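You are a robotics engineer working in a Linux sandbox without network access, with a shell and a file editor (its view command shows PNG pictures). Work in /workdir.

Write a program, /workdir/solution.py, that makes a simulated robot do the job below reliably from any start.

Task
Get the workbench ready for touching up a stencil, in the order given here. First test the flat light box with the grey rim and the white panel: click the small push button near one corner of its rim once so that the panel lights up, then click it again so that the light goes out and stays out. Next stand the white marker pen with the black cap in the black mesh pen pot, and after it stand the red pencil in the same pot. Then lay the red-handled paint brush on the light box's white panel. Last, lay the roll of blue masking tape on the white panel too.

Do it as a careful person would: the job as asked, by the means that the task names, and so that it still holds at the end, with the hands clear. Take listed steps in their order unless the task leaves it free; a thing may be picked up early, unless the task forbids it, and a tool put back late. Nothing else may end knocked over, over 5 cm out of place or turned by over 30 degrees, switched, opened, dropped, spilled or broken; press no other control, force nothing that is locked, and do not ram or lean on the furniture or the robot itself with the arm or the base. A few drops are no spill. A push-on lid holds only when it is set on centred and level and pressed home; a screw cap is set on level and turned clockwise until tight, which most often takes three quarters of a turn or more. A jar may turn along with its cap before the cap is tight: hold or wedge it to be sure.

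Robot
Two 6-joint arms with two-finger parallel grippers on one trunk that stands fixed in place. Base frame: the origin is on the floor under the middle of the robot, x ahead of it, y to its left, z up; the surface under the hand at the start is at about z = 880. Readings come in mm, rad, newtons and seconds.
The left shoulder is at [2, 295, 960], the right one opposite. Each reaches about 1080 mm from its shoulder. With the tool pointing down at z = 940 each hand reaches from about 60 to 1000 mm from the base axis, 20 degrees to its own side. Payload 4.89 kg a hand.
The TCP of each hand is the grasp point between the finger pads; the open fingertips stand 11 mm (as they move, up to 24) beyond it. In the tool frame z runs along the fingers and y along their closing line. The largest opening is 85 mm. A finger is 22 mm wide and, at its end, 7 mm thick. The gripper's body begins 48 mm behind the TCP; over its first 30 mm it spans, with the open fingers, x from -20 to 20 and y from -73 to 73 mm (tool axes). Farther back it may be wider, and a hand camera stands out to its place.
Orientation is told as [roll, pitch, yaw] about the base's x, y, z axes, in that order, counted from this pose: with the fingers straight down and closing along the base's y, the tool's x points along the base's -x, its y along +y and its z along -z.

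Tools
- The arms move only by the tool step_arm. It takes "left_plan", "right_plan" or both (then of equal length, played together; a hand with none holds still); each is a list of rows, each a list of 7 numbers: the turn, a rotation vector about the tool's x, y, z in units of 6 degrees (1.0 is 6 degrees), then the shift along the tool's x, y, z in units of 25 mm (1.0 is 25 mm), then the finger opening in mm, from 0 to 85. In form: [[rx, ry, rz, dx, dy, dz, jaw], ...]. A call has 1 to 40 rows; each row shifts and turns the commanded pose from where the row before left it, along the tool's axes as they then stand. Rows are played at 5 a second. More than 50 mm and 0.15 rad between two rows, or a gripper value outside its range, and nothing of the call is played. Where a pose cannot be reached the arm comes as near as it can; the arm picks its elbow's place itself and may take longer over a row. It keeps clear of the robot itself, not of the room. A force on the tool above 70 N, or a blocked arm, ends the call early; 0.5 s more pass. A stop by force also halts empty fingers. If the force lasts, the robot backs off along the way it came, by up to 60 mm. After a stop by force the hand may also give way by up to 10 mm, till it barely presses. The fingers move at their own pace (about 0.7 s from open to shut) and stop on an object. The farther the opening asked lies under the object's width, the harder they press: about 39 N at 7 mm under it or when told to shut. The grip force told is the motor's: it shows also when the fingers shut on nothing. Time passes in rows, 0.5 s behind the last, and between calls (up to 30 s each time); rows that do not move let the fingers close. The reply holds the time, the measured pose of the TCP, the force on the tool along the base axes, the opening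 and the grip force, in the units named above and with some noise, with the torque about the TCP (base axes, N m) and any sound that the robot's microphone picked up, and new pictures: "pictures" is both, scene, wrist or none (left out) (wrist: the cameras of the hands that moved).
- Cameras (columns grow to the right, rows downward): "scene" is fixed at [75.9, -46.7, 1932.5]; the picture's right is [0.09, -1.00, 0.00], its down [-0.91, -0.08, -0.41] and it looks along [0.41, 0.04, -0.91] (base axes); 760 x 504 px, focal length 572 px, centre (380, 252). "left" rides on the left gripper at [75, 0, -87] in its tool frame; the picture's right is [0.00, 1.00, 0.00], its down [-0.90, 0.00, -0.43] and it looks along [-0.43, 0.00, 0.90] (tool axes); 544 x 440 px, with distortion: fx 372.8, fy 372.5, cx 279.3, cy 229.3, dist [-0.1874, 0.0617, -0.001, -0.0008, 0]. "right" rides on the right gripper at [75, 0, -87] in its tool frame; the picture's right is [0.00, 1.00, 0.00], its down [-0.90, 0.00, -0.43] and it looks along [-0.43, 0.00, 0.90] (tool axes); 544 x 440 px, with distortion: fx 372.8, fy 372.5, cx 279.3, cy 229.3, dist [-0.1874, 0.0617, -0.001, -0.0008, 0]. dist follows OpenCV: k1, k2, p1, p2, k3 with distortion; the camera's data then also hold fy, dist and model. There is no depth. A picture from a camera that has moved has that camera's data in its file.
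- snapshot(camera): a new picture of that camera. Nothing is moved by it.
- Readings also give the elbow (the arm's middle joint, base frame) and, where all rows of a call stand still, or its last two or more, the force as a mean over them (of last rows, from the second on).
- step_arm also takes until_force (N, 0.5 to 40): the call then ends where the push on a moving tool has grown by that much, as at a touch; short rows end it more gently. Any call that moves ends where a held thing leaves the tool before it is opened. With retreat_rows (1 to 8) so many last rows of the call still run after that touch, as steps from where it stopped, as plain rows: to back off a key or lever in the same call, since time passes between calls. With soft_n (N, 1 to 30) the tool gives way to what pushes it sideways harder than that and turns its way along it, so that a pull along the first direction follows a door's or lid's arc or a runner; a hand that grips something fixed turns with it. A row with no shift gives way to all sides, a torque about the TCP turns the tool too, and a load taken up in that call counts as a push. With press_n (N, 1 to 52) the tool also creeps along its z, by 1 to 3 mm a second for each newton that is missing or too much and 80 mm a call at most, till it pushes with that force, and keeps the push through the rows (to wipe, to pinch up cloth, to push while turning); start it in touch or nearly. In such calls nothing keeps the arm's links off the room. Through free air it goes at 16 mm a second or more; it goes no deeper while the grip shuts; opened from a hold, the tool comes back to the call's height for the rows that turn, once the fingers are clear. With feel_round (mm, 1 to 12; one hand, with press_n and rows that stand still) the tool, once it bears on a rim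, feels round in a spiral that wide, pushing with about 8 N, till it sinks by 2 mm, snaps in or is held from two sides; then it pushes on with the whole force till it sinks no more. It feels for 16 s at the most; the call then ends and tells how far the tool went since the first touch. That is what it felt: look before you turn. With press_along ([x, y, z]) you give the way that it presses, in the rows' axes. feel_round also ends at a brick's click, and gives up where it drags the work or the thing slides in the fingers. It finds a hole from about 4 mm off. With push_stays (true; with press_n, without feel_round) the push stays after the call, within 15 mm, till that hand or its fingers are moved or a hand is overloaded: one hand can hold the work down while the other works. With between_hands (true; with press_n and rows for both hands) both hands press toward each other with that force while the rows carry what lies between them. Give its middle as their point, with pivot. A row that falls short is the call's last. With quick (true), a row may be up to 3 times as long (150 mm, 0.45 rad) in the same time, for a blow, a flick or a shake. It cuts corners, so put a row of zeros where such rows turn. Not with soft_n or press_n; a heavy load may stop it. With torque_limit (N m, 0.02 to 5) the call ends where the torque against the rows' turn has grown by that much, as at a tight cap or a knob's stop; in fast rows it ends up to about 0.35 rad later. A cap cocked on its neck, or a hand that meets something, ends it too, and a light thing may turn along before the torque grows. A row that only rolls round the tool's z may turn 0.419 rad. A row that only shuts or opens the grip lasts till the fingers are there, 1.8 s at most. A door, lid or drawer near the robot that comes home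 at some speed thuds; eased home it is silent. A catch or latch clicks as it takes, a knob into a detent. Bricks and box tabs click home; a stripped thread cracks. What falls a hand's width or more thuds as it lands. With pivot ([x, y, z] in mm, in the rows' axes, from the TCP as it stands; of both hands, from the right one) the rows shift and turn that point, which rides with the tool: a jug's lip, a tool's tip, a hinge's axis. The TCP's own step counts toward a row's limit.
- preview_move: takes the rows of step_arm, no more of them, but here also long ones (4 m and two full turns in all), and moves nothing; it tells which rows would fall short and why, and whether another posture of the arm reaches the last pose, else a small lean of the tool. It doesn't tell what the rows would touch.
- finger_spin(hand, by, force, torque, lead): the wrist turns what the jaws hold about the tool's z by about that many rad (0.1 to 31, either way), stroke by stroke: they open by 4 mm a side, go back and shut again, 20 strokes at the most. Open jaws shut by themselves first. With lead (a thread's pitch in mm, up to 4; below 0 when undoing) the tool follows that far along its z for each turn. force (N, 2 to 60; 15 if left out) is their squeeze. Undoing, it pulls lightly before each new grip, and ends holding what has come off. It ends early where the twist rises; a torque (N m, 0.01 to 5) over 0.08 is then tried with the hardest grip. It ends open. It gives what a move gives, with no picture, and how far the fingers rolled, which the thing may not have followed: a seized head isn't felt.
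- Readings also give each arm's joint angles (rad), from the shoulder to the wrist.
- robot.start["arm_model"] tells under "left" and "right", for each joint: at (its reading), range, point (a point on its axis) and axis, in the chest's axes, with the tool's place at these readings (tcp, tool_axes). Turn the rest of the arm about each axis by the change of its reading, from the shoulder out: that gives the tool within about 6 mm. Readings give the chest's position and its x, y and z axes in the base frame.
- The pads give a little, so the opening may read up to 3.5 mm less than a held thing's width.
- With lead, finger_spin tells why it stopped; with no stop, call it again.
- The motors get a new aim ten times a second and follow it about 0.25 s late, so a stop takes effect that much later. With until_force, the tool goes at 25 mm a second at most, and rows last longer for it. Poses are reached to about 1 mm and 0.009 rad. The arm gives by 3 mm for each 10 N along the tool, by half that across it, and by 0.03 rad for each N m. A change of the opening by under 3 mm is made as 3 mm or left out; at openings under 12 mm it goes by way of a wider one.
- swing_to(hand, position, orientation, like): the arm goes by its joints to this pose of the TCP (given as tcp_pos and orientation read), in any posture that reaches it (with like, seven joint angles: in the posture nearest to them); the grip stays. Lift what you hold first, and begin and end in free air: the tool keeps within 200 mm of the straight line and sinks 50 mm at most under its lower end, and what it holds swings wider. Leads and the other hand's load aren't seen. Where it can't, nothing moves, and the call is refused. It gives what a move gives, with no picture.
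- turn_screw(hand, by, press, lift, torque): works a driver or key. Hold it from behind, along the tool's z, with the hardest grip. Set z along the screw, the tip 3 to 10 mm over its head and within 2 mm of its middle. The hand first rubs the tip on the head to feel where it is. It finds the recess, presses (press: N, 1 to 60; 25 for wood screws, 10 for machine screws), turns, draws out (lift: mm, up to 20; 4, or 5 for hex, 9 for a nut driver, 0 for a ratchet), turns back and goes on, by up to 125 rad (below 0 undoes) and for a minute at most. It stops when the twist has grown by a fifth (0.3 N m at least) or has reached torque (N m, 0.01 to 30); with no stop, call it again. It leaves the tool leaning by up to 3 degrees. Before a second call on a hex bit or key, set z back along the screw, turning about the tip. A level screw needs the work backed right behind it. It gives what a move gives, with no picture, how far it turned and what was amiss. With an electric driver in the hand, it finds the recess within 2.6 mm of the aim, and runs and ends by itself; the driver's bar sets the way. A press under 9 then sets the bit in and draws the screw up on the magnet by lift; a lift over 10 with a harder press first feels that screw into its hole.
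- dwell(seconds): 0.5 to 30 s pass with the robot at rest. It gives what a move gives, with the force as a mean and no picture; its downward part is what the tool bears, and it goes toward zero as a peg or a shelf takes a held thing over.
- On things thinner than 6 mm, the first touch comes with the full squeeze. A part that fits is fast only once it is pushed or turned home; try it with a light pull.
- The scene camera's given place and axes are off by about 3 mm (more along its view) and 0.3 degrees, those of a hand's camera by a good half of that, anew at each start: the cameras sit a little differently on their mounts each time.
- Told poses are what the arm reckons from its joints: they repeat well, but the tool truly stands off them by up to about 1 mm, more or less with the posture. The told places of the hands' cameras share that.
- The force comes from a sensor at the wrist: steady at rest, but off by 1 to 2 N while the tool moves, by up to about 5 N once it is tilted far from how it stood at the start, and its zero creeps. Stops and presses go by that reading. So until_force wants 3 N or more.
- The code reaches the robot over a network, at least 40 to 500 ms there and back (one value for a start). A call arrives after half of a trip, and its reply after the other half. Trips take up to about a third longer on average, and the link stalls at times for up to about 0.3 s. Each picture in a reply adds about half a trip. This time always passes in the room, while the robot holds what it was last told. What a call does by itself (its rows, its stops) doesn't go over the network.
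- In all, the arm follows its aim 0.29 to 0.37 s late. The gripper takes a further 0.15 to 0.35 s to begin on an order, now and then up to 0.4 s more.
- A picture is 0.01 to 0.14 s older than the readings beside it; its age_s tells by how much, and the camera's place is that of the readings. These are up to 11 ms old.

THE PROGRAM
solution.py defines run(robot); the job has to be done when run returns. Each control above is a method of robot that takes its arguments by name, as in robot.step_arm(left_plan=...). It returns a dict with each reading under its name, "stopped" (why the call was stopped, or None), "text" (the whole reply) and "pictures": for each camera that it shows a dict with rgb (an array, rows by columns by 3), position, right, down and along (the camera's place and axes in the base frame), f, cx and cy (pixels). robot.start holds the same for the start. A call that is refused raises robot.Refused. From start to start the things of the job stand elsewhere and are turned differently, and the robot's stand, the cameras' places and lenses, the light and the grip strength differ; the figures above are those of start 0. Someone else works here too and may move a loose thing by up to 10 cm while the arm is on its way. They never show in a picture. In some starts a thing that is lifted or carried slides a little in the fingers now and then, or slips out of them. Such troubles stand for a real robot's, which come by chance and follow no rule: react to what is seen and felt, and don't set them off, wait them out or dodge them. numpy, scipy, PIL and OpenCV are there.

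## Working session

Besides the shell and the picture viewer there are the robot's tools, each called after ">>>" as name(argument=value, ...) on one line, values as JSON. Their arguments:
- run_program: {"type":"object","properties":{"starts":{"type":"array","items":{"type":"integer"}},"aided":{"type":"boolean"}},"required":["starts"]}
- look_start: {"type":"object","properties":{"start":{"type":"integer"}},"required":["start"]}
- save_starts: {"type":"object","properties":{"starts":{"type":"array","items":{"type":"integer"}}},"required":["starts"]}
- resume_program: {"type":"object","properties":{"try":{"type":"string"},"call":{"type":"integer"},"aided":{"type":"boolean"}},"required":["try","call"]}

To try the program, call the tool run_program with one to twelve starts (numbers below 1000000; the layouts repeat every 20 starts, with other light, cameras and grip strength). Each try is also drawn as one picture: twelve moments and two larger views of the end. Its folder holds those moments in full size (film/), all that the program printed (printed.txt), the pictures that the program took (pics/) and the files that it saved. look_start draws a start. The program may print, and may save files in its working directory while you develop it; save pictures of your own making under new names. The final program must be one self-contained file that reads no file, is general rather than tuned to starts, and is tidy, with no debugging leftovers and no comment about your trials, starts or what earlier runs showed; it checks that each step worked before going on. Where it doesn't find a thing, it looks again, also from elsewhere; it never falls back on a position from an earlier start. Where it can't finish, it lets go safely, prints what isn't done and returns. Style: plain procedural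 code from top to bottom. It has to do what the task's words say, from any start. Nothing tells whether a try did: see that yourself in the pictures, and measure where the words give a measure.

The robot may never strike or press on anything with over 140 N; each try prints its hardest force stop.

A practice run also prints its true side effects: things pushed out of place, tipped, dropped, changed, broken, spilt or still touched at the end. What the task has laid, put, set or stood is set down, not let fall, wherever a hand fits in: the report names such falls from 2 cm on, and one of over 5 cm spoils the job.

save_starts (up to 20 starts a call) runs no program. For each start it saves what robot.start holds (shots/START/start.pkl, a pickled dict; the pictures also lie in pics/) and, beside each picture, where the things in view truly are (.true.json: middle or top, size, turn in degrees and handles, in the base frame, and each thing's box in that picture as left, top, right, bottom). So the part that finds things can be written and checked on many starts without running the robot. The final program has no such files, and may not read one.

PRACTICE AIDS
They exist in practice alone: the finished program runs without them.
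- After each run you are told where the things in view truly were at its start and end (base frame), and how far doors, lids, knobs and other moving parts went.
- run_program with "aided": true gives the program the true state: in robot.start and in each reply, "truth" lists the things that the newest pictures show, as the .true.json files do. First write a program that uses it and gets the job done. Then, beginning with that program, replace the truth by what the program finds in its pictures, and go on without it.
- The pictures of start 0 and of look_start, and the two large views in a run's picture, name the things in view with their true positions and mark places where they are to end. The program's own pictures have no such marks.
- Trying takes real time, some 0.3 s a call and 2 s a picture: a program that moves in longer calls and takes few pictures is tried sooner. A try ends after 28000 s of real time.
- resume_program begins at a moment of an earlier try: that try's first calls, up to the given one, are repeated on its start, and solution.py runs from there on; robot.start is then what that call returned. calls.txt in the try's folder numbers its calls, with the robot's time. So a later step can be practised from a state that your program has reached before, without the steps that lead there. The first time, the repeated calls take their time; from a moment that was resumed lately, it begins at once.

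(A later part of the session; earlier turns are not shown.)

```bash
cd /workdir && cat dev/c_job.py dev/z_dev.py
```

```text
# ---------------------------------------------------------------- looking

def snapshot(camera):
    reply = state["robot"].snapshot(camera=camera)
    keep(camera, reply)  # DEV
    return with_colours(camera, reply["pictures"][camera])


def note(name, fit, rough=False):
    """Keeps a thing's pose; a rough one only if the thing has moved. Pens in the pot go with the pot."""
    if name in seen:
        moved = (fit[0] - seen[name][0]) * [1, 1, 0]
        if rough and np.linalg.norm(moved) < 16 and (name == "tape" or abs(fit[1] @ seen[name][1]) > 0.995):
            return
        for pen in state["standing"] if name == "pot" else ():
            seen[pen] = (seen[pen][0] + moved, seen[pen][1])
    seen[name] = fit


def lying():
    """The things that are neither in the pot nor in a hand."""
    busy = state["standing"] | {held["name"] for held in state["held"].values() if held}
    return [name for name in THINGS if name not in busy]


def see_in_pot(view, name):
    """Tells whether a view shows this pen standing in the pot, and notes how it leans."""
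    pot = find(view, "pot", seen["pot"][0], 130)
    fit = pot and find_standing(view, name, pot[0])
    report("any", name, fit, "standing")  # DEV
    if fit:
        note("pot", pot, rough=True)
        seen[name] = (fit[0] + seen["pot"][0] - pot[0], fit[1])
        state["standing"].add(name)
    return fit is not None


def survey(view):
    """Notes what a picture of the scene camera shows; gives the names of those things."""
    found = []
    for name in lying():
        fit = find(view, name)
        report("scene", name, fit)  # DEV
        if fit:
            note(name, fit, rough=True)
            found.append(name)
    return found + [name for name in PENS if name in state["standing"] and see_in_pot(view, name)]


def look(hand, name, near, reach):
    """Looks for a thing with a hand's camera, and places its neighbours better; tells whether it shows."""
    view = snapshot(hand)
    fit = find(view, name, near, reach)
    report(hand, name, fit)  # DEV
    if fit:
        note(name, fit, rough=name in ("box", "iron"))
        for neighbour in lying():
            if neighbour in seen and neighbour not in (name, "box", "iron"):
                closer = find(view, neighbour, seen[neighbour][0], 20)
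                if closer and np.linalg.norm((closer[0] - seen[neighbour][0])[:2]) < 15:
                    report(hand, neighbour, closer)  # DEV
                    note(neighbour, closer)
    return fit is not None


def aim_camera(hand, target, distance, tilts, tried=(), across=None):
    """Takes an empty hand to where its camera sees `target`, from another side than the rays in `tried`.

    With `across`, it looks partly along that direction. Gives the ray, or None.
    """
    state["jaw"][hand] = 85
    room, options = surroundings(hand, 85), []
    for rank, tilt in enumerate(np.radians(tilts)):
        for azimuth in np.radians(np.arange(0, 360, 15)):
            R = leaning(azimuth, tilt)
            ray = R @ CAMERA_RAY
            p = target - R @ CAMERA - distance * ray
            side_on = 0.55 if across is None else abs(ray @ across)
            if side_on > 0.3 and all(ray @ old < 0.97 for old in tried) and (gap := clearance(room, [(p, R)])) > 15:
                merit = min(gap, 50) + 60 * min(side_on, 0.55) - 8 * rank - 5 * spin_needed(hand, p, R)
                options.append((merit, p, R, ray))
    for _, p, R, ray in sorted(options, key=lambda option: -option[0])[:3]:
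        if travel(hand, p, R):
            return ray
    return None


def look_from_above(name, spot):
    """Brings the nearer hand, or else the other, over a spot and looks there for a thing."""
    for hand in sorted(SIDE, key=lambda hand: -SIDE[hand] * (spot[1] - 60)):
        if park(other(hand)) and aim_camera(hand, spot, 480 if name == "box" else 330, (0, -15, 20, 35)) is not None:
            return look(hand, name, spot, 260)
    return False


def clear_view():
    for hand in SIDE:
        park(hand)
    return snapshot("scene")


def locate(name):
    """Finds a thing with the scene camera, or else by going over the bench with the hands' cameras."""
    if name in survey(clear_view()):
        return True
    spots = [seen.pop(name)[0]] if name in seen else []
    spots += [np.array([x, y, BENCH]) for x in (330.0, 600.0) for y in (-60.0, -330.0, 220.0)]
    return any(look_from_above(name, spot) for spot in spots) or name in survey(clear_view())


def stands_in_pot(name):
    """Looks for a pen in the pot, with the scene camera and then with the hands' cameras from several sides."""
    if see_in_pot(clear_view(), name):
        return True
    tried = []
    for hand in (*SIDE, *SIDE):
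        park(other(hand))
        ray = aim_camera(hand, np.array([*seen["pot"][0][:2], POT_RIM - 20]), 300, (10, 25, 0), tried)
        if ray is not None:
            tried.append(ray)
            if see_in_pot(snapshot(hand), name):
                return True
    state["standing"].discard(name)
    seen.pop(name, None)
    return False


# ---------------------------------------------------------------- the light

def button_place():
    return seen["box"][0] + flat_axes(seen["box"][1]) @ BUTTON


def choose_press():
    """A hand, tool axes and the fingertip's point in the tool frame for pressing the button, or None."""
    button, options = button_place(), []
    for hand in SIDE:
        room = surroundings(hand, 0, ["box"])
        for tilt in np.radians([0, 12, 24]):
            for azimuth in np.radians([0, 30, 60]):
                R, tip = leaning(azimuth, tilt), np.array([9.0 * np.sign(tilt), 0, fingertip(0)])
                p = button - R @ tip
                if clearance(room, [(p + [15, side, 80], R) for side in (-15, 15)]) > -15:
                    options.append((min(clearance(room, [(p, R)]), 10) - 20 * tilt - 3 * azimuth, hand, R, tip))
    return max(options, key=lambda option: option[0])[1:] if options else None


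def sight_button(hand, R, tip):
    """Goes over the button and places the box by it: the view from there, or None."""
    state["jaw"][hand] = 0
    for _ in range(3):
        expected = button_place()
        if not travel(hand, expected - R @ tip + 70 * UP, R):
            return None
        view = snapshot(hand)
        fit = find(view, "button", expected, 45)
        report(hand, "button", fit)  # DEV
        if not fit:
            return None
        seen["box"] = (seen["box"][0] + (fit[0] - expected) * [1, 1, 0], seen["box"][1])
        if np.linalg.norm((fit[0] - expected)[:2]) < 12:
            return view
    return None


def glow(view):
    """How much brighter the panel is than what lies round it; the camera's exposure cancels out."""
    points = grid(button_place()[:2] - 140, button_place()[:2] + 50, 4.0).reshape(-1, 3) + BOX_TOP * UP
    levels = colour_at(view, BRIGHT, points)
    panel, around = levels[within(points, PANEL, -8)], levels[within(points, PANEL, 60) & ~within(points, PANEL, 8)]
    return np.nanmedian(panel) / np.nanmedian(around)


def click(hand, R, tip, force):
    """Presses the button with up to this force and lets it go; tells whether a click was heard."""
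    touch = button_place() - R @ tip
    if move(hand, touch + 8 * UP, R, step=5, until_force=6):
        heard = False
    else:
        move(hand, touch - (4 + 0.35 * force) * UP, R, step=1 + force / 40, until_force=force)
        heard = "click" in state["now"]["text"]
    move(hand, touch + 70 * UP, R, step=12)
    return heard


def test_light():
    """Clicks the light on and off again, judging each click by the panel's glow."""
    force, unlit = 6.0, None
    for _ in range(4):
        plan = locate("box") and choose_press()
        view = plan and sight_button(*plan)
        for _ in range(8):
            if not view:
                break
            unlit = unlit or glow(view)
            lit = glow(view) > 1.22 * unlit
            log("glow", round(float(glow(view)), 2), lit)  # DEV
            state["was lit"] |= lit
            if state["was lit"] and not lit:
                return True
            heard = click(*plan, force)
            view = sight_button(*plan)
            if view and not heard and lit == (glow(view) > 1.22 * unlit):
                force = min(2 * force, 40.0)
    return False


# ---------------------------------------------------------------- picking up

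def grasps(name):
    """Yields ways to take a thing: (cost, TCP, tool axes, width at the grip)."""
    middle, direction = seen[name]
    if name == "tape":
        for angle in np.radians(np.arange(0, 360, 15)):
            along = unit(np.cross(direction, heading(angle)))
            out = np.cross(along, direction)
            p = middle + out * (TAPE_OUTER + TAPE_INNER) / 2 + direction * (TAPE_WIDTH / 2 - 20 + fingertip(20))
            # Whatever props up the roll's high side must not get between the fingers.
            for camera_side in (along, -along):
                yield 70 * out[2], p, tool_axes(camera_side, -direction), TAPE_OUTER - TAPE_INNER
    elif name == "brush":
        for cost, place, width in ((0, 32, 51), (8, -70, 29)):
            for flip, camera_side in ((0, direction), (2, -direction)):
                p = middle + place * direction
                p[2] = ground(p) + 1.5 + fingertip(width)
                yield cost + flip, p, tool_axes(camera_side, -UP), width
    else:
        # A pen is taken near its top end, with the fingers leaning toward the end that will be its foot.
        length, width, _ = SIZE[name]
        for flip, foot in zip((5, 0) if name == "marker" else (0, 2), (direction, -direction)):
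            for tilt in (10, 20, 25, 30, 35, 40):
                for deeper in (0, 6):
                    R = leaning(np.arctan2(-foot[1], -foot[0]), -np.radians(tilt))
                    corner = middle - foot * (length / 2 - deeper - (22 if name == "marker" else 30))
                    corner[2] = ground(corner) + 1
                    yield flip + abs(tilt - 30) / 5 + deeper / 3, corner - R @ [-11, 0, fingertip(width)], R, width


def choose_grasp(name):
    """The best way to take a thing: (hand, TCP, tool axes, width, opening), or None."""
    options = []
    for hand in SIDE:
        here, axes = hand_pose(hand)
        for extra, tight in ((20, 0), (12, 7)):
            for cost, p, R, width in grasps(name):
                room = surroundings(hand, width + extra, [name] + ["box"] * int(ground(p) > BENCH))
                gap = clearance(room, [(p - back * R[:, 2], R) for back in (0, 20, 50, 100)] + [(p + LIFT[name] * UP, R)])
                cost += tight + 3 * (hand == ("right" if name == "tape" else "left")) + 2 * angle_between(axes, R)
                cost += 3 * (np.linalg.norm(here - p) > 160)
                cost += 10 * sum(np.linalg.norm(p - old) < 25 and old_hand == hand for old_hand, old in state["missed"])
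                if gap > 1:
                    options.append((min(gap, 14) - cost, hand, p, R, width, width + extra))
            if options and max(option[0] for option in options) > 0:
                break
    return max(options, key=lambda option: option[0])[1:] if options else None


def hold(hand, name, middle, direction):
    """Keeps how a thing sits in a hand, in the tool frame."""
    p, R = hand_pose(hand)
    state["held"][hand] = {**(state["held"][hand] or {"from": (p, R), "width": state["now"][hand + "_opening"]}),
                           "name": name, "middle": R.T @ (middle - p), "direction": R.T @ direction,
                           "shape": placed(body(name, middle, direction), -R.T @ p, R.T)}


def holding(hand):
    """Tells whether the hand still has its thing, and forgets one that it has lost."""
    if state["held"][hand] and state["now"]["stopped"]:
        play(hand, [hand_pose(hand)] * 4)
    if state["held"][hand] and state["now"][hand + "_opening"] < 0.3 * state["held"][hand]["width"]:
        log("LOST", state["held"][hand]["name"])  # DEV
        state["held"][hand] = None
    return state["held"][hand] is not None


def let_go(hand, back=70.0):
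    """Opens the fingers and draws the hand back along them."""
    set_jaw(hand, min(85.0, state["now"][hand + "_opening"] + 22))
    state["held"][hand] = None
    shift(hand, -back * hand_pose(hand)[1][:, 2], step=15)


def put_back(hand):
    """Sets a held thing down where it was taken, or else right where the hand is."""
    p, R = state["held"][hand]["from"]
    travel(hand, p + 35 * UP, R)
    if holding(hand):
        shift(hand, (BENCH + 5 - hand_pose(hand)[0][2]) * UP, step=3, until_force=6)
        let_go(hand)


def close_in(hand, name, p, R, width):
    """Goes from above a thing down to it and lifts it a little, unless it has moved meanwhile."""
    middle, direction = seen[name]
    if move(hand, p - 8 * R[:, 2], R, step=5, until_force=6):
        return False
    fit = find(snapshot(hand), name, middle, 30)
    report(hand, name, fit, "low")  # DEV
    if not fit or (np.abs(R.T @ (fit[0] - middle)) > [10, 6, 10]).any() or abs(fit[1] @ direction) < 0.99:
        return False
    move(hand, p, R, step=2, until_force=4)
    if name == "pencil":
        shift(hand, -5 * UP, step=0.8, until_force=3)
        shift(hand, 0.6 * UP)
    order = state["jaw"][hand]
    set_jaw(hand, 0)
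    if not 0.6 * width < state["now"][hand + "_opening"] < width + 5:
        set_jaw(hand, order)
        return False
    if name in SIZE:
        # The closing fingers have lined the thing up with themselves.
        side = R[:, 1]
        middle, direction = middle - side * (side @ (middle - p)), unit(direction - side * (side @ direction))
    hold(hand, name, middle, direction)
    shift(hand, LIFT[name] * UP, step=3)
    return holding(hand)


def pick(name):
    """Takes up a thing that has been located: the hand that holds it, or None."""
    sighted = None
    for _ in range(7):
        plan = choose_grasp(name)
        if not plan:
            if sighted or not look_from_above(name, seen[name][0]):
                return None
            sighted = "from above"
            continue
        hand, p, R, width, opening = plan
        log("grasp", name, hand, p.round(1), R[:, 2].round(2), R[:, 0].round(2), opening)  # DEV
        above = p - 100 * R[:, 2]
        state["jaw"][hand] = opening
        if sighted == hand and is_at(hand, above, R, 15, 0.15):
            if not move(hand, above, R, step=8) and close_in(hand, name, p, R, width):
                del seen[name]
                spy(hand, "lifted")  # DEV
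                return hand
            state["missed"].append((hand, p))
            move(hand, above, R, step=15)
        elif not (park(other(hand)) and travel(hand, above, R)):
            state["missed"].append((hand, p))
            return None
        if not look(hand, name, seen[name][0], 130):
            return None
        sighted = hand
    return None


# ---------------------------------------------------------------- standing a pen in the pot

def hover_height():
    """How far above its place in the pot a pen has to be to pass over all that is there."""
    return 150.0 if state["standing"] else 125.0


def choose_release(hand, blocked):
    """The pose in which the held pen stands in the pot, leaning a little away from the hand, or None."""
    held = state["held"][hand]
    length, width, _ = SIZE[held["name"]]
    down = held["direction"] * np.sign(held["direction"] @ held["middle"])
    foot = held["middle"] + down * length / 2
    floor = np.array([*seen["pot"][0][:2], POT_FLOOR])
    full, empty = surroundings(hand, width, ["pot"], loaded=True), surroundings(hand, width + 22, ["pot"])
    offsets = [np.zeros(3)] + [radius * heading(angle) for radius in ((9, 17) if state["standing"] else (6,))
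                               for angle in np.radians(np.arange(0, 360, 45))]
    options = []
    for azimuth in np.radians(np.arange(0, 360, 15)):
        R = leaning(azimuth, np.arctan2(down[0], down[2]) - np.radians(12))
        if clearance(empty, [(floor - R @ foot + hover_height() * UP, R)]) < 5:
            continue
        for offset in offsets:
            p = floor + offset - R @ foot
            gap = min(clearance(full, [(p + rise * UP, R) for rise in (14, 45, 75, 95, hover_height())]),
                      clearance(empty, [(p - back * R[:, 2], R) for back in (0, 35, 70)]) + 4)
            cost = 3 * spin_needed(hand, p, R) + 0.1 * np.linalg.norm(offset) + 0.01 * np.linalg.norm(p - hand_pose(hand)[0])
            cost += 8 * sum(np.linalg.norm(p - old) < 10 for old in blocked)
            if gap > 0:
                options.append((min(gap, 16) - cost, p, R, gap))
    log("release", max(options, key=lambda option: option[0])[1::2] if options else None)  # DEV
    return max(options, key=lambda option: option[0])[1:3] if options else None


def check_from_side(hand, tried):
    """Has the free hand's camera place the pot and the pen that hangs over it."""
    watcher, name = other(hand), state["held"][hand]["name"]
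    for attempt in range(3):
        if attempt or not tried:
            target = np.array([*seen["pot"][0][:2], POT_RIM + 25])
            ray = aim_camera(watcher, target, 390, (25, 10, 38), tried, across=hand_pose(hand)[1][:, 1])
            if ray is None:
                break
            tried.append(ray)
        view = snapshot(watcher)
        if not holding(hand):
            break
        pot, pen = find(view, "pot", seen["pot"][0], 130), None
        report(watcher, "pot", pot)  # DEV
        if pot:
            note("pot", pot)
            pen = find_held(view, hand)
            report(watcher, name, pen, "held")  # DEV
        if pen:
            hold(hand, name, *pen)
            return True
    return False


def stand(name, hand):
    """Lowers the held pen into the pot till it touches the floor, and lets it go there."""
    tried, blocked, checked = [], [], False
    for _ in range(8):
        plan = holding(hand) and choose_release(hand, blocked)
        if not plan:
            break
        p, R = plan
        over = p + hover_height() * UP
        if checked and is_at(hand, over, R, 30, 0.3):
            if not move(hand, over, R, step=8) and not move(hand, p + 30 * UP, R, step=5, until_force=4):
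                move(hand, p - 22 * UP, R, step=1.5, until_force=3)
            if not holding(hand):
                break
            pot = refine(snapshot(other(hand)), "pot", *seen["pot"], 2 * np.eye(3)[:2], [])
            log("in", round(hand_pose(hand)[0][2] - p[2], 1), (pot[0] - seen["pot"][0]).round(), np.round(pot[2:4], 2))  # DEV
            if hand_pose(hand)[0][2] < p[2] + 35 and pot[2] > 0.45:
                held = state["held"][hand]
                seen[name] = (p + R @ held["middle"], R @ held["direction"])
                state["standing"].add(name)
                let_go(hand)
                return stands_in_pot(name)
            blocked.append(p)
            move(hand, over, R, step=8)
        elif not travel(hand, over, R):
            blocked.append(p)
            if not (holding(hand) and park(other(hand))):
                break
            tried, checked = [], False
            continue
        checked = holding(hand) and check_from_side(hand, tried)
        if not checked:
            break
    return False


# ---------------------------------------------------------------- laying a thing on the panel

def on_panel(name):
    middle, direction = seen[name]
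    return bool(within(body(name, middle, direction)[:, :3], PANEL, -5).all()) and middle[2] < BOX_TOP + 25


def choose_spot(hand, blocked):
    """The pose in which the held thing lies flat on a free part of the panel, or None."""
    held = state["held"][hand]
    centre, axes = seen["box"][0], flat_axes(seen["box"][1])
    # The brush goes to the right front, which leaves the left for the tape.
    liked = np.array([20.0, 95.0, 0.0] if held["name"] == "tape" else [-55.0, -45.0, 0.0])
    room, options = surroundings(hand, state["now"][hand + "_opening"] + 22, ["box"], loaded=True), []
    for azimuth in np.radians(np.arange(0, 360, 30)):
        R = axes @ leaning(azimuth, 0.0)
        for place in [liked, *grid((-60, -100), (60, 101), 50).reshape(-1, 3)]:
            p = centre + axes @ place - R @ held["middle"]
            shape = placed(held["shape"], p, R)
            p[2] += BOX_TOP - (shape[:, 2] - shape[:, 3]).min()
            if within(shape[:, :3], PANEL, -24).all() and (gap := clearance(room, [(p + k * UP, R) for k in (0, 100)])) > 5:
                cost = 4 * spin_needed(hand, p, R) + 0.1 * np.linalg.norm(place - liked)
                cost += 20 * sum(np.linalg.norm(p - old) < 40 for old in blocked)
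                options.append((min(gap, 20) - cost, p, R))
    return max(options, key=lambda option: option[0])[1:] if options else None


def lay(name, hand):
    """Lowers the held thing till the panel bears it, lets it go and sees that it lies there."""
    blocked = []
    for _ in range(4):
        plan = holding(hand) and choose_spot(hand, blocked)
        if not plan:
            break
        p, R = plan
        blocked.append(p)
        if not travel(hand, p + 35 * UP, R):
            continue
        spy(hand, "over box")  # DEV
        touched = move(hand, p - 10 * UP, R, step=2, until_force=4)
        if holding(hand) and hand_pose(hand)[0][2] > p[2] + 5:
            # A thing that has swung in the fingers touches early, and is pressed level.
            touched = move(hand, p - 10 * UP, R, step=2, until_force=9)
        if not holding(hand):
            break
        log("laid at", round(hand_pose(hand)[0][2] - p[2], 1))  # DEV
        held = state["held"][hand]
        survey(snapshot("scene"))
        if touched and hand_pose(hand)[0][2] < p[2] + 22 and within(placed(held["shape"], p, R)[:, :3], PANEL, -12).all():
            let_go(hand, back=100.0)
            return look(hand, name, p + R @ held["middle"], 60) and on_panel(name)
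        move(hand, p + 35 * UP, R, step=8)
    return False


# ---------------------------------------------------------------- the job

def bring(name):
    """Gets one thing to where it belongs, beginning anew if it is missed, moved or lost."""
    state["missed"] = []
    for attempt in range(6):
        view = clear_view()
        # A pen that has slipped from the fingers may have dropped into the pot.
        if name in PENS and attempt and see_in_pot(view, name):
            return True
        found = name in survey(view)
        if name in PENS and "pot" not in seen and not locate("pot"):
            return False
        if not found and not locate(name):
            return name in PENS and stands_in_pot(name)
        hand = pick(name)
        if hand and (stand if name in PENS else lay)(name, hand):
            return True
        if hand and holding(hand):
            park(other(hand))
            put_back(hand)
    return False


def still_in_place(name, shown):
    if name in PENS:
        return name in shown or stands_in_pot(name)
    return (name in shown or locate(name)) and on_panel(name)


def run(robot):
    seen.clear()
    state.update({"robot": robot, "now": robot.start, "jaw": dict.fromkeys(SIDE, 85.0), "held": dict.fromkeys(SIDE),
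                  "tint": dict.fromkeys(["scene", *SIDE], np.ones(3)), "standing": set(), "missed": [], "was lit": False})
    todo = {"light": "test the light box", "marker": "stand the marker in the pot", "pencil": "stand the pencil in the pot",
            "brush": "lay the brush on the panel", "tape": "lay the tape on the panel"}
    steps = dict(todo)
    try:
        box = find(with_colours("scene", robot.start["pictures"]["scene"]), "box")
        if box:
            note("box", box)
        for name in steps:
            log("STEP", name)  # DEV
            if not (test_light() if name == "light" else bring(name)):
                break
            del todo[name]
        if not todo:
            log("STEP final")  # DEV
            shown = survey(clear_view())
            for name in ("marker", "pencil", "brush", "tape"):
                if not still_in_place(name, shown) and not bring(name):
                    todo[name] = steps[name]
    except robot.Refused as refusal:
        print("The robot refused a call:", refusal)
    for hand in SIDE:
        if holding(hand):
            put_back(hand)
        park(hand)
    print("Not done: " + "; ".join(todo.values()) + "." if todo else "All steps are done.")


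TRUE = {"marker": "black marker", "pencil": "pencil", "brush": "paint brush", "tape": "masking tape", "pot": "pen pot", "box": "light box top", "iron": "iron", "button": "light box power button"}  # DEV


def trace(hand, goal):  # DEV
    now = state["now"]  # DEV
    p, R = hand_pose(hand)  # DEV
    heard = [l for l in now["text"].split("\n") if l.startswith("heard")]  # DEV
    log("  t%.0f" % now["time"], hand[0], p.round(1), "err", (p - goal[0]).round(1), "F", now[hand + "_wrist_force"], "jaw", now[hand + "_opening"], now[hand + "_grasp_force"], *heard, (now["stopped"] or "")[:110])  # DEV


def log(*a):  # DEV
    with open("log.txt", "a") as f:  # DEV
        print(*a, file=f)  # DEV


def keep(camera, reply):  # DEV
    import pickle  # DEV
    state["n"] = state.get("n", 0) + 1  # DEV
    state["T"] = {t["name"]: t for t in reply.get("truth") or []}  # DEV
    picture = dict(reply["pictures"][camera])  # DEV
    picture["png"] = cv2.imencode(".png", picture.pop("rgb"))[1]  # DEV
    pickle.dump(dict(camera=camera, picture=picture, truth=state["T"], now={k: v for k, v in state["now"].items() if k not in ("pictures", "truth")}, seen=dict(seen), state={k: state[k] for k in ("held", "tint", "standing", "jaw")}), open("v%03d.pkl" % state["n"], "wb"))  # DEV
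    log("PIC", state["n"], camera)  # DEV


def report(camera, name, fit, tag=""):  # DEV
    t, error = state.get("T", {}).get(TRUE[name]), ""  # DEV
    if t and fit:  # DEV
        c = np.array(t["top"]) + [9, 0, 0] if name == "box" else np.array(t["centre"], float)  # DEV
        error = "ERR %s tilt %s/%.0f" % ((fit[0] - c - (4 * fit[1] if name == "marker" else 0)).round(0)[:2 if name in ("pot", "iron") else 3], t.get("tilt"), np.degrees(np.arccos(abs(fit[1][2]))))  # DEV
    log("    see", camera, name, tag, state.get("fit"), fit and (fit[0].round(0).tolist(), fit[1].round(2).tolist()), error)  # DEV


def spy(hand, tag):  # DEV
    if "truth" not in state["robot"].start or not state["held"][hand]:  # DEV
        return  # DEV
    snapshot(hand)  # DEV
    held, (p, R) = state["held"][hand], hand_pose(hand)  # DEV
    t = state["T"].get(TRUE[held["name"]])  # DEV
    log("SPY", tag, held["name"], t and ((R.T @ (np.array(t["centre"]) - p) - held["middle"]).round(1), t.get("tilt")))  # DEV
```

>>> run_program(starts=[2,4,12,14,15,16,17,19], aided=true)

```text
start 2: the program ran to its end; ended at 293 s after 121 calls; force stops 0; side effects: none; picture: runs/012_start2/film.png
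truly, at the start (base frame, mm): light box power button middle [770.0, 55.0, 902.0], slid to -0.0 (shut 0.0, open 2.0); black marker middle [398.0, 5.0, 888.0], turned 90.0 degrees; pen pot middle [400.0, 90.0, 929.0], turned -21.0 degrees; pencil middle [397.0, -223.0, 884.0], turned 84.0 degrees; paint brush middle [280.0, -37.0, 888.0], turned 98.0 degrees; light box top top [621.0, -110.0, 902.0], turned 90.0 degrees; masking tape middle [274.0, 208.0, 906.0], turned 73.0 degrees; iron heat dial middle [540.0, 235.0, 967.0], turned to 0.0 degrees (shut 0.0, open 270.0); funnel middle [725.0, 210.0, 1492.0], turned -90.0 degrees; light box middle [630.0, -110.0, 891.0], turned 90.0 degrees; iron middle [555.0, 235.0, 964.0], turned 180.0 degrees; marker cap middle [448.0, 5.0, 888.0], turned 90.0 degrees; iron cord middle [570.0, 295.0, 901.0]; ceramic iron rest middle [555.0, 235.0, 884.0], turned 90.0 degrees; spare black shirt panel middle [529.0, -535.0, 880.0], its own corners [[793.0, -736.0, 880.0], [798.0, -338.0, 880.0], [264.0, -363.0, 880.0], [264.0, -700.0, 880.0]], 100% lying open; mixing cup middle [345.0, 450.0, 928.0], turned 90.0 degrees
truly, at the end (base frame, mm): light box power button middle [770.0, 55.0, 902.0], slid to -0.0 (shut 0.0, open 2.0); black marker middle [416.0, 85.0, 945.0], turned 8.0 degrees; pen pot middle [400.0, 90.0, 929.0], turned -21.0 degrees; pencil middle [416.0, 97.0, 955.0], turned 174.0 degrees; paint brush middle [572.0, -156.0, 910.0], turned 90.0 degrees; light box top top [621.0, -110.0, 902.0], turned 90.0 degrees; masking tape middle [669.0, -12.0, 914.0], turned 75.0 degrees; iron heat dial middle [540.0, 236.0, 967.0], turned to 0.0 degrees (shut 0.0, open 270.0); mixing cup middle [345.0, 450.0, 928.0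], turned 90.0 degrees; iron cord middle [552.0, 282.0, 910.0]; iron middle [555.0, 236.0, 964.0], turned 179.0 degrees; heat gun middle [606.0, 506.0, 911.0], turned 90.0 degrees; marker cap middle [432.0, 82.0, 993.0], turned 8.0 degrees; ceramic iron rest middle [555.0, 235.0, 884.0], turned 90.0 degrees; stirring stick middle [270.0, 450.0, 882.0], turned 90.0 degrees; spare black shirt panel middle [529.0, -535.0, 880.0], its own corners [[793.0, -736.0, 880.0], [798.0, -338.0, 880.0], [264.0, -363.0, 880.0], [264.0, -700.0, 880.0]], 100% lying open
truly, parts that move: light box power button slides from 0 (shut) to 2 (open) mm: -0 at the start, -0 to 1.2 on the way, -0 at the end; iron heat dial turns from 0 (shut) to 270 (open) degrees: 0 at the start, 0 to 0 on the way, 0 at the end; heat gun switch slides from 0 (shut) to 12 (open) mm: -0 at the start, -0 to -0 on the way, -0 at the end; kitchen scale tare button slides from 0 (shut) to 2 (open) mm: -0 at the start, -0 to -0 on the way, -0 at the end
All steps are done.

start 4: the program ran to its end; ended at 266 s after 109 calls; force stops 0; side effects: none; picture: runs/012_start4/film.png
truly, at the start (base frame, mm): light box power button middle [770.0, 55.0, 902.0], slid to -0.0 (shut 0.0, open 2.0); black marker middle [398.0, 5.0, 888.0], turned 90.0 degrees; pen pot middle [380.0, 110.0, 929.0], turned 90.0 degrees; pencil middle [389.0, -193.0, 884.0], turned -128.0 degrees; paint brush middle [290.0, -50.0, 888.0], turned 90.0 degrees; light box top top [621.0, -110.0, 902.0], turned 90.0 degrees; masking tape middle [274.0, 208.0, 906.0], turned 73.0 degrees; marker cap middle [448.0, 5.0, 888.0], turned 90.0 degrees; iron heat dial middle [540.0, 235.0, 967.0], turned to 0.0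 degrees (shut 0.0, open 270.0); light box middle [630.0, -110.0, 891.0], turned 90.0 degrees; funnel middle [725.0, 210.0, 1492.0], turned -90.0 degrees; iron middle [555.0, 235.0, 964.0], turned 180.0 degrees; ceramic iron rest middle [555.0, 235.0, 884.0], turned 90.0 degrees
truly, at the end (base frame, mm): light box power button middle [770.0, 55.0, 902.0], slid to -0.0 (shut 0.0, open 2.0); black marker middle [397.0, 111.0, 945.0], turned 6.0 degrees; pen pot middle [380.0, 110.0, 929.0], turned 90.0 degrees; pencil middle [394.0, 99.0, 956.0], turned 176.0 degrees; paint brush middle [574.0, -158.0, 910.0], turned 91.0 degrees; light box top top [621.0, -110.0, 902.0], turned 90.0 degrees; masking tape middle [668.0, -12.0, 914.0], turned 75.0 degrees; iron heat dial middle [541.0, 236.0, 967.0], turned to 0.0 degrees (shut 0.0, open 270.0); mixing cup middle [345.0, 450.0, 928.0], turned 90.0 degrees; iron middle [556.0, 236.0, 964.0], turned 179.0 degrees; marker cap middle [413.0, 110.0, 993.0], turned 6.0 degrees; iron cord middle [569.0, 286.0, 908.0]; heat gun middle [606.0, 506.0, 911.0], turned 90.0 degrees; ceramic iron rest middle [555.0, 235.0, 884.0], turned 90.0 degrees; stirring stick middle [270.0, 450.0, 882.0], turned 90.0 degrees; spare black shirt panel middle [529.0, -535.0, 880.0], its own corners [[793.0, -736.0, 880.0], [798.0, -338.0, 880.0], [264.0, -363.0, 880.0], [264.0, -700.0, 880.0]], 100% lying open
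truly, parts that move: light box power button slides from 0 (shut) to 2 (open) mm: -0 at the start, -0 to 2 on the way, -0 at the end; iron heat dial turns from 0 (shut) to 270 (open) degrees: 0 at the start, 0 to 0 on the way, 0 at the end; heat gun switch slides from 0 (shut) to 12 (open) mm: -0 at the start, -0 to -0 on the way, -0 at the end; kitchen scale tare button slides from 0 (shut) to 2 (open) mm: -0 at the start, -0 to -0 on the way, -0 at the end
All steps are done.

start 12: the program ran to its end; ended at 264 s after 108 calls; force stops 0; side effects: none; picture: runs/012_start12/film.png
truly, at the start (base frame, mm): light box power button middle [820.0, 55.0, 902.0], slid to -0.0 (shut 0.0, open 2.0); black marker middle [448.0, 5.0, 888.0], turned 90.0 degrees; pen pot middle [367.0, 81.0, 929.0], turned -176.0 degrees; pencil middle [437.0, -181.0, 884.0], turned -77.0 degrees; paint brush middle [361.0, -145.0, 888.0], turned 90.0 degrees; light box top top [671.0, -110.0, 902.0], turned 90.0 degrees; masking tape middle [327.0, 201.0, 903.0], turned 77.0 degrees; iron heat dial middle [590.0, 235.0, 967.0], turned to 0.0 degrees (shut 0.0, open 270.0); iron middle [605.0, 235.0, 964.0], turned 180.0 degrees; ceramic iron rest middle [605.0, 235.0, 884.0], turned 90.0 degrees; marker cap middle [498.0, 5.0, 888.0], turned 90.0 degrees; iron cord middle [619.0, 293.0, 901.0]; tub of green ink middle [775.0, -320.0, 1471.0], turned -90.0 degrees; mixing cup middle [395.0, 450.0, 928.0], turned 90.0 degrees; light box middle [680.0, -110.0, 891.0], turned 90.0 degrees
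truly, at the end (base frame, mm): light box power button middle [820.0, 55.0, 902.0], slid to -0.0 (shut 0.0, open 2.0); black marker middle [432.0, 108.0, 945.0], turned 25.0 degrees; pen pot middle [418.0, 102.0, 929.0], turned -176.0 degrees; pencil middle [413.0, 116.0, 955.0], turned -78.0 degrees; paint brush middle [620.0, -152.0, 910.0], turned 90.0 degrees; light box top top [671.0, -110.0, 902.0], turned 90.0 degrees; masking tape middle [717.0, -10.0, 914.0], turned 75.0 degrees; mixing cup middle [395.0, 450.0, 928.0], turned 90.0 degrees; iron heat dial middle [591.0, 236.0, 967.0], turned to 0.0 degrees (shut 0.0, open 270.0); marker cap middle [449.0, 112.0, 993.0], turned 25.0 degrees; stirring stick middle [320.0, 450.0, 882.0], turned 90.0 degrees; iron middle [606.0, 236.0, 964.0], turned 179.0 degrees; iron cord middle [627.0, 294.0, 901.0]; heat gun middle [656.0, 506.0, 911.0], turned 90.0 degrees; heat gun switch middle [659.0, 444.0, 932.0], slid to -0.0 (shut 0.0, open 12.0); ceramic iron rest middle [605.0, 235.0, 884.0], turned 90.0 degrees
truly, parts that move: light box power button slides from 0 (shut) to 2 (open) mm: -0 at the start, -0 to 1.6 on the way, -0 at the end; iron heat dial turns from 0 (shut) to 270 (open) degrees: 0 at the start, 0 to 0 on the way, 0 at the end; heat gun switch slides from 0 (shut) to 12 (open) mm: -0 at the start, -0 to -0 on the way, -0 at the end; kitchen scale tare button slides from 0 (shut) to 2 (open) mm: -0 at the start, -0 to -0 on the way, -0 at the end
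All steps are done.

start 14: the program ran to its end; ended at 282 s after 108 calls; force stops 0; side effects: none; picture: runs/012_start14/film.png
truly, at the start (base frame, mm): light box power button middle [720.0, 5.0, 902.0], slid to -0.0 (shut 0.0, open 2.0); black marker middle [348.0, -45.0, 888.0], turned 90.0 degrees; pen pot middle [330.0, 60.0, 929.0], turned 90.0 degrees; pencil middle [346.0, -189.0, 884.0], turned 105.0 degrees; paint brush middle [243.0, -216.0, 888.0], turned 110.0 degrees; light box top top [571.0, -160.0, 902.0], turned 90.0 degrees; masking tape middle [224.0, 158.0, 906.0], turned 73.0 degrees; iron heat dial middle [490.0, 185.0, 967.0], turned to 0.0 degrees (shut 0.0, open 270.0); iron middle [505.0, 185.0, 964.0], turned 180.0 degrees; marker cap middle [398.0, -45.0, 888.0], turned 90.0 degrees; ceramic iron rest middle [505.0, 185.0, 884.0], turned 90.0 degrees; iron cord middle [520.0, 245.0, 901.0]; light box middle [580.0, -160.0, 891.0], turned 90.0 degrees; mixing cup middle [295.0, 400.0, 928.0], turned 90.0 degrees; iron plug middle [788.0, 160.0, 1060.0], turned -90.0 degrees
truly, at the end (base frame, mm): light box power button middle [720.0, 5.0, 902.0], slid to -0.0 (shut 0.0, open 2.0); black marker middle [345.0, 65.0, 945.0], turned 24.0 degrees; pen pot middle [330.0, 60.0, 929.0], turned 90.0 degrees; pencil middle [343.0, 51.0, 955.0], turned 154.0 degrees; paint brush middle [524.0, -203.0, 910.0], turned 90.0 degrees; light box top top [571.0, -160.0, 902.0], turned 90.0 degrees; masking tape middle [621.0, -60.0, 914.0], turned 73.0 degrees; iron heat dial middle [490.0, 186.0, 967.0], turned to 0.0 degrees (shut 0.0, open 270.0); heat gun switch middle [559.0, 394.0, 932.0], slid to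 -0.0 (shut 0.0, open 12.0); mixing cup middle [295.0, 400.0, 928.0], turned 90.0 degrees; heat gun middle [556.0, 456.0, 911.0], turned 90.0 degrees; iron cord middle [523.0, 239.0, 907.0]; iron middle [504.0, 186.0, 964.0], turned 179.0 degrees; ceramic iron rest middle [505.0, 185.0, 884.0], turned 90.0 degrees; steel plate for the heat gun middle [552.0, 470.0, 881.0], turned 90.0 degrees; marker cap middle [361.0, 69.0, 993.0], turned 24.0 degrees
truly, parts that move: light box power button slides from 0 (shut) to 2 (open) mm: -0 at the start, -0 to 1.3 on the way, -0 at the end; iron heat dial turns from 0 (shut) to 270 (open) degrees: 0 at the start, 0 to 0 on the way, 0 at the end; heat gun switch slides from 0 (shut) to 12 (open) mm: -0 at the start, -0 to -0 on the way, -0 at the end; kitchen scale tare button slides from 0 (shut) to 2 (open) mm: -0 at the start, -0 to -0 on the way, -0 at the end
All steps are done.

start 15: the program ran to its end; ended at 263 s after 110 calls; force stops 0; side effects: none; picture: runs/012_start15/film.png
truly, at the start (base frame, mm): light box power button middle [720.0, 105.0, 902.0], slid to -0.0 (shut 0.0, open 2.0); black marker middle [348.0, 55.0, 888.0], turned 90.0 degrees; pen pot middle [334.0, 133.0, 929.0], turned 108.0 degrees; pencil middle [304.0, -219.0, 884.0], turned 162.0 degrees; paint brush middle [240.0, 0.0, 888.0], turned 90.0 degrees; light box top top [571.0, -60.0, 902.0], turned 90.0 degrees; masking tape middle [225.0, 265.0, 904.0], turned 70.0 degrees; iron heat dial middle [490.0, 285.0, 967.0], turned to 0.0 degrees (shut 0.0, open 270.0); funnel middle [675.0, 260.0, 1492.0], turned -90.0 degrees; iron middle [505.0, 285.0, 964.0], turned 180.0 degrees; iron plug middle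 [788.0, 260.0, 1060.0], turned -90.0 degrees; iron cord middle [523.0, 347.0, 901.0]; ceramic iron rest middle [505.0, 285.0, 884.0], turned 90.0 degrees; heat gun switch middle [559.0, 494.0, 932.0], slid to -0.0 (shut 0.0, open 12.0); marker cap middle [398.0, 55.0, 888.0], turned 90.0 degrees; heat gun middle [556.0, 556.0, 911.0], turned 90.0 degrees
truly, at the end (base frame, mm): light box power button middle [720.0, 105.0, 902.0], slid to -0.0 (shut 0.0, open 2.0); black marker middle [350.0, 139.0, 946.0], turned 13.0 degrees; pen pot middle [334.0, 133.0, 929.0], turned 108.0 degrees; pencil middle [349.0, 127.0, 955.0], turned 174.0 degrees; paint brush middle [525.0, -103.0, 910.0], turned 91.0 degrees; light box top top [571.0, -60.0, 902.0], turned 90.0 degrees; masking tape middle [620.0, 41.0, 914.0], turned 74.0 degrees; iron heat dial middle [490.0, 285.0, 967.0], turned to 0.0 degrees (shut 0.0, open 270.0); iron middle [505.0, 285.0, 964.0], turned 180.0 degrees; iron cord middle [502.0, 336.0, 907.0]; marker cap middle [366.0, 142.0, 994.0], turned 13.0 degrees; ceramic iron rest middle [505.0, 285.0, 884.0], turned 90.0 degrees; mixing cup middle [295.0, 500.0, 928.0], turned 90.0 degrees; spare black shirt panel middle [479.0, -485.0, 880.0], its own corners [[743.0, -686.0, 880.0], [748.0, -288.0, 880.0], [214.0, -313.0, 880.0], [214.0, -650.0, 880.0]], 100% lying open; heat gun middle [556.0, 556.0, 911.0], turned 90.0 degrees; stirring stick middle [220.0, 500.0, 882.0], turned 90.0 degrees
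truly, parts that move: light box power button slides from 0 (shut) to 2 (open) mm: -0 at the start, -0 to 2 on the way, -0 at the end; iron heat dial turns from 0 (shut) to 270 (open) degrees: 0 at the start, 0 to 0 on the way, 0 at the end; heat gun switch slides from 0 (shut) to 12 (open) mm: -0 at the start, -0 to -0 on the way, -0 at the end
All steps are done.

start 16: the program ran to its end; ended at 255 s after 108 calls; force stops 0; side effects: none; picture: runs/012_start16/film.png
truly, at the start (base frame, mm): light box power button middle [720.0, 5.0, 902.0], slid to -0.0 (shut 0.0, open 2.0); black marker middle [348.0, -45.0, 888.0], turned 90.0 degrees; pen pot middle [330.0, 60.0, 929.0], turned 90.0 degrees; pencil middle [364.0, -216.0, 884.0], turned 84.0 degrees; paint brush middle [240.0, -100.0, 888.0], turned 90.0 degrees; light box top top [571.0, -160.0, 902.0], turned 90.0 degrees; masking tape middle [224.0, 158.0, 906.0], turned 73.0 degrees; iron heat dial middle [490.0, 185.0, 967.0], turned to 0.0 degrees (shut 0.0, open 270.0); iron middle [505.0, 185.0, 964.0], turned 180.0 degrees; light box middle [580.0, -160.0, 891.0], turned 90.0 degrees; ceramic iron rest middle [505.0, 185.0, 884.0], turned 90.0 degrees; iron cord middle [520.0, 245.0, 901.0]; iron plug middle [788.0, 160.0, 1060.0], turned -90.0 degrees; marker cap middle [398.0, -45.0, 888.0], turned 90.0 degrees; heat gun switch middle [559.0, 394.0, 932.0], slid to -0.0 (shut 0.0, open 12.0); heat gun middle [556.0, 456.0, 911.0], turned 90.0 degrees
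truly, at the end (base frame, mm): light box power button middle [720.0, 5.0, 902.0], slid to -0.0 (shut 0.0, open 2.0); black marker middle [343.0, 60.0, 944.0], turned 9.0 degrees; pen pot middle [330.0, 60.0, 929.0], turned 90.0 degrees; pencil middle [344.0, 48.0, 956.0], turned 171.0 degrees; paint brush middle [528.0, -206.0, 910.0], turned 92.0 degrees; light box top top [571.0, -160.0, 902.0], turned 90.0 degrees; masking tape middle [621.0, -62.0, 914.0], turned 75.0 degrees; iron heat dial middle [491.0, 186.0, 967.0], turned to 0.0 degrees (shut 0.0, open 270.0); heat gun switch middle [559.0, 394.0, 932.0], slid to -0.0 (shut 0.0, open 12.0); mixing cup middle [295.0, 400.0, 928.0], turned 90.0 degrees; heat gun middle [556.0, 456.0, 911.0], turned 90.0 degrees; iron cord middle [523.0, 236.0, 907.0]; iron middle [506.0, 186.0, 964.0], turned 179.0 degrees; ceramic iron rest middle [505.0, 185.0, 884.0], turned 90.0 degrees; steel plate for the heat gun middle [552.0, 470.0, 881.0], turned 90.0 degrees; marker cap middle [363.0, 60.0, 991.0], turned 9.0 degrees
truly, parts that move: light box power button slides from 0 (shut) to 2 (open) mm: -0 at the start, -0 to 2 on the way, -0 at the end; iron heat dial turns from 0 (shut) to 270 (open) degrees: 0 at the start, 0 to 0 on the way, 0 at the end; heat gun switch slides from 0 (shut) to 12 (open) mm: -0 at the start, -0 to -0 on the way, -0 at the end; kitchen scale tare button slides from 0 (shut) to 2 (open) mm: -0 at the start, -0 to -0 on the way, -0 at the end
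All steps are done.

start 17: the program ran to its end; ended at 288 s after 113 calls; force stops 0; side effects: none; picture: runs/012_start17/film.png
truly, at the start (base frame, mm): light box power button middle [770.0, 105.0, 902.0], slid to -0.0 (shut 0.0, open 2.0); black marker middle [398.0, 55.0, 888.0], turned 90.0 degrees; pen pot middle [380.0, 160.0, 929.0], turned 90.0 degrees; pencil middle [349.0, -95.0, 884.0], turned 85.0 degrees; paint brush middle [290.0, 0.0, 888.0], turned 90.0 degrees; light box top top [621.0, -60.0, 902.0], turned 90.0 degrees; masking tape middle [277.0, 251.0, 903.0], turned 77.0 degrees; iron heat dial middle [540.0, 285.0, 967.0], turned to 0.0 degrees (shut 0.0, open 270.0); iron middle [555.0, 285.0, 964.0], turned 180.0 degrees; iron cord middle [569.0, 343.0, 901.0]; ceramic iron rest middle [555.0, 285.0, 884.0], turned 90.0 degrees; mixing cup middle [345.0, 500.0, 928.0], turned 90.0 degrees; heat gun switch middle [609.0, 494.0, 932.0], slid to -0.0 (shut 0.0, open 12.0); heat gun middle [606.0, 556.0, 911.0], turned 90.0 degrees; marker cap middle [448.0, 55.0, 888.0], turned 90.0 degrees; iron plug middle [838.0, 260.0, 1060.0], turned -90.0 degrees
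truly, at the end (base frame, mm): light box power button middle [770.0, 105.0, 902.0], slid to -0.0 (shut 0.0, open 2.0); black marker middle [394.0, 167.0, 945.0], turned 36.0 degrees; pen pot middle [380.0, 160.0, 929.0], turned 90.0 degrees; pencil middle [395.0, 151.0, 956.0], turned 176.0 degrees; paint brush middle [574.0, -105.0, 910.0], turned 90.0 degrees; light box top top [621.0, -60.0, 902.0], turned 90.0 degrees; masking tape middle [669.0, 40.0, 914.0], turned 104.0 degrees; iron heat dial middle [540.0, 285.0, 967.0], turned to 0.0 degrees (shut 0.0, open 270.0); marker cap middle [411.0, 170.0, 993.0], turned 36.0 degrees; iron middle [555.0, 286.0, 964.0], turned 180.0 degrees; iron cord middle [567.0, 337.0, 906.0]; mixing cup middle [345.0, 500.0, 928.0], turned 90.0 degrees; ceramic iron rest middle [555.0, 285.0, 884.0], turned 90.0 degrees; spare black shirt panel middle [529.0, -485.0, 880.0], its own corners [[793.0, -686.0, 880.0], [798.0, -288.0, 880.0], [264.0, -313.0, 880.0], [264.0, -650.0, 880.0]], 100% lying open; heat gun middle [606.0, 556.0, 911.0], turned 90.0 degrees; stirring stick middle [270.0, 500.0, 882.0], turned 90.0 degrees
truly, parts that move: light box power button slides from 0 (shut) to 2 (open) mm: -0 at the start, -0 to 0.9 on the way, -0 at the end; iron heat dial turns from 0 (shut) to 270 (open) degrees: 0 at the start, 0 to 0 on the way, 0 at the end; heat gun switch slides from 0 (shut) to 12 (open) mm: -0 at the start, -0 to -0 on the way, -0 at the end; kitchen scale tare button slides from 0 (shut) to 2 (open) mm: -0 at the start, -0 to -0 on the way, -0 at the end
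All steps are done.

start 19: the program ran to its end; ended at 276 s after 121 calls; force stops 0; side effects: none; picture: runs/012_start19/film.png
truly, at the start (base frame, mm): light box power button middle [820.0, 55.0, 902.0], slid to -0.0 (shut 0.0, open 2.0); black marker middle [448.0, 5.0, 888.0], turned 90.0 degrees; pen pot middle [439.0, 89.0, 929.0], turned -82.0 degrees; pencil middle [416.0, -110.0, 884.0], turned 101.0 degrees; paint brush middle [315.0, -11.0, 888.0], turned -80.0 degrees; light box top top [671.0, -110.0, 902.0], turned 90.0 degrees; masking tape middle [324.0, 208.0, 906.0], turned 73.0 degrees; marker cap middle [498.0, 5.0, 888.0], turned 90.0 degrees; light box middle [680.0, -110.0, 891.0], turned 90.0 degrees; iron heat dial middle [590.0, 235.0, 967.0], turned to 0.0 degrees (shut 0.0, open 270.0)
truly, at the end (base frame, mm): light box power button middle [820.0, 55.0, 902.0], slid to -0.0 (shut 0.0, open 2.0); black marker middle [455.0, 93.0, 945.0], turned 9.0 degrees; pen pot middle [439.0, 89.0, 929.0], turned -82.0 degrees; pencil middle [455.0, 81.0, 956.0], turned -178.0 degrees; paint brush middle [622.0, -154.0, 910.0], turned -91.0 degrees; light box top top [671.0, -110.0, 902.0], turned 90.0 degrees; masking tape middle [717.0, -11.0, 914.0], turned 75.0 degrees; mixing cup middle [395.0, 450.0, 928.0], turned 90.0 degrees; iron heat dial middle [591.0, 236.0, 967.0], turned to 0.0 degrees (shut 0.0, open 270.0); stirring stick middle [320.0, 450.0, 882.0], turned 90.0 degrees; marker cap middle [472.0, 94.0, 992.0], turned 9.0 degrees; iron middle [606.0, 236.0, 964.0], turned 179.0 degrees; iron cord middle [623.0, 289.0, 906.0]; heat gun middle [656.0, 506.0, 911.0], turned 90.0 degrees;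 heat gun switch middle [659.0, 444.0, 932.0], slid to -0.0 (shut 0.0, open 12.0); ceramic iron rest middle [605.0, 235.0, 884.0], turned 90.0 degrees
truly, parts that move: light box power button slides from 0 (shut) to 2 (open) mm: -0 at the start, -0 to 2 on the way, -0 at the end; iron heat dial turns from 0 (shut) to 270 (open) degrees: 0 at the start, 0 to 0 on the way, 0 at the end; heat gun switch slides from 0 (shut) to 12 (open) mm: -0 at the start, -0 to -0 on the way, -0 at the end; kitchen scale tare button slides from 0 (shut) to 2 (open) mm: -0 at the start, -0 to -0 on the way, -0 at the end
All steps are done.
```

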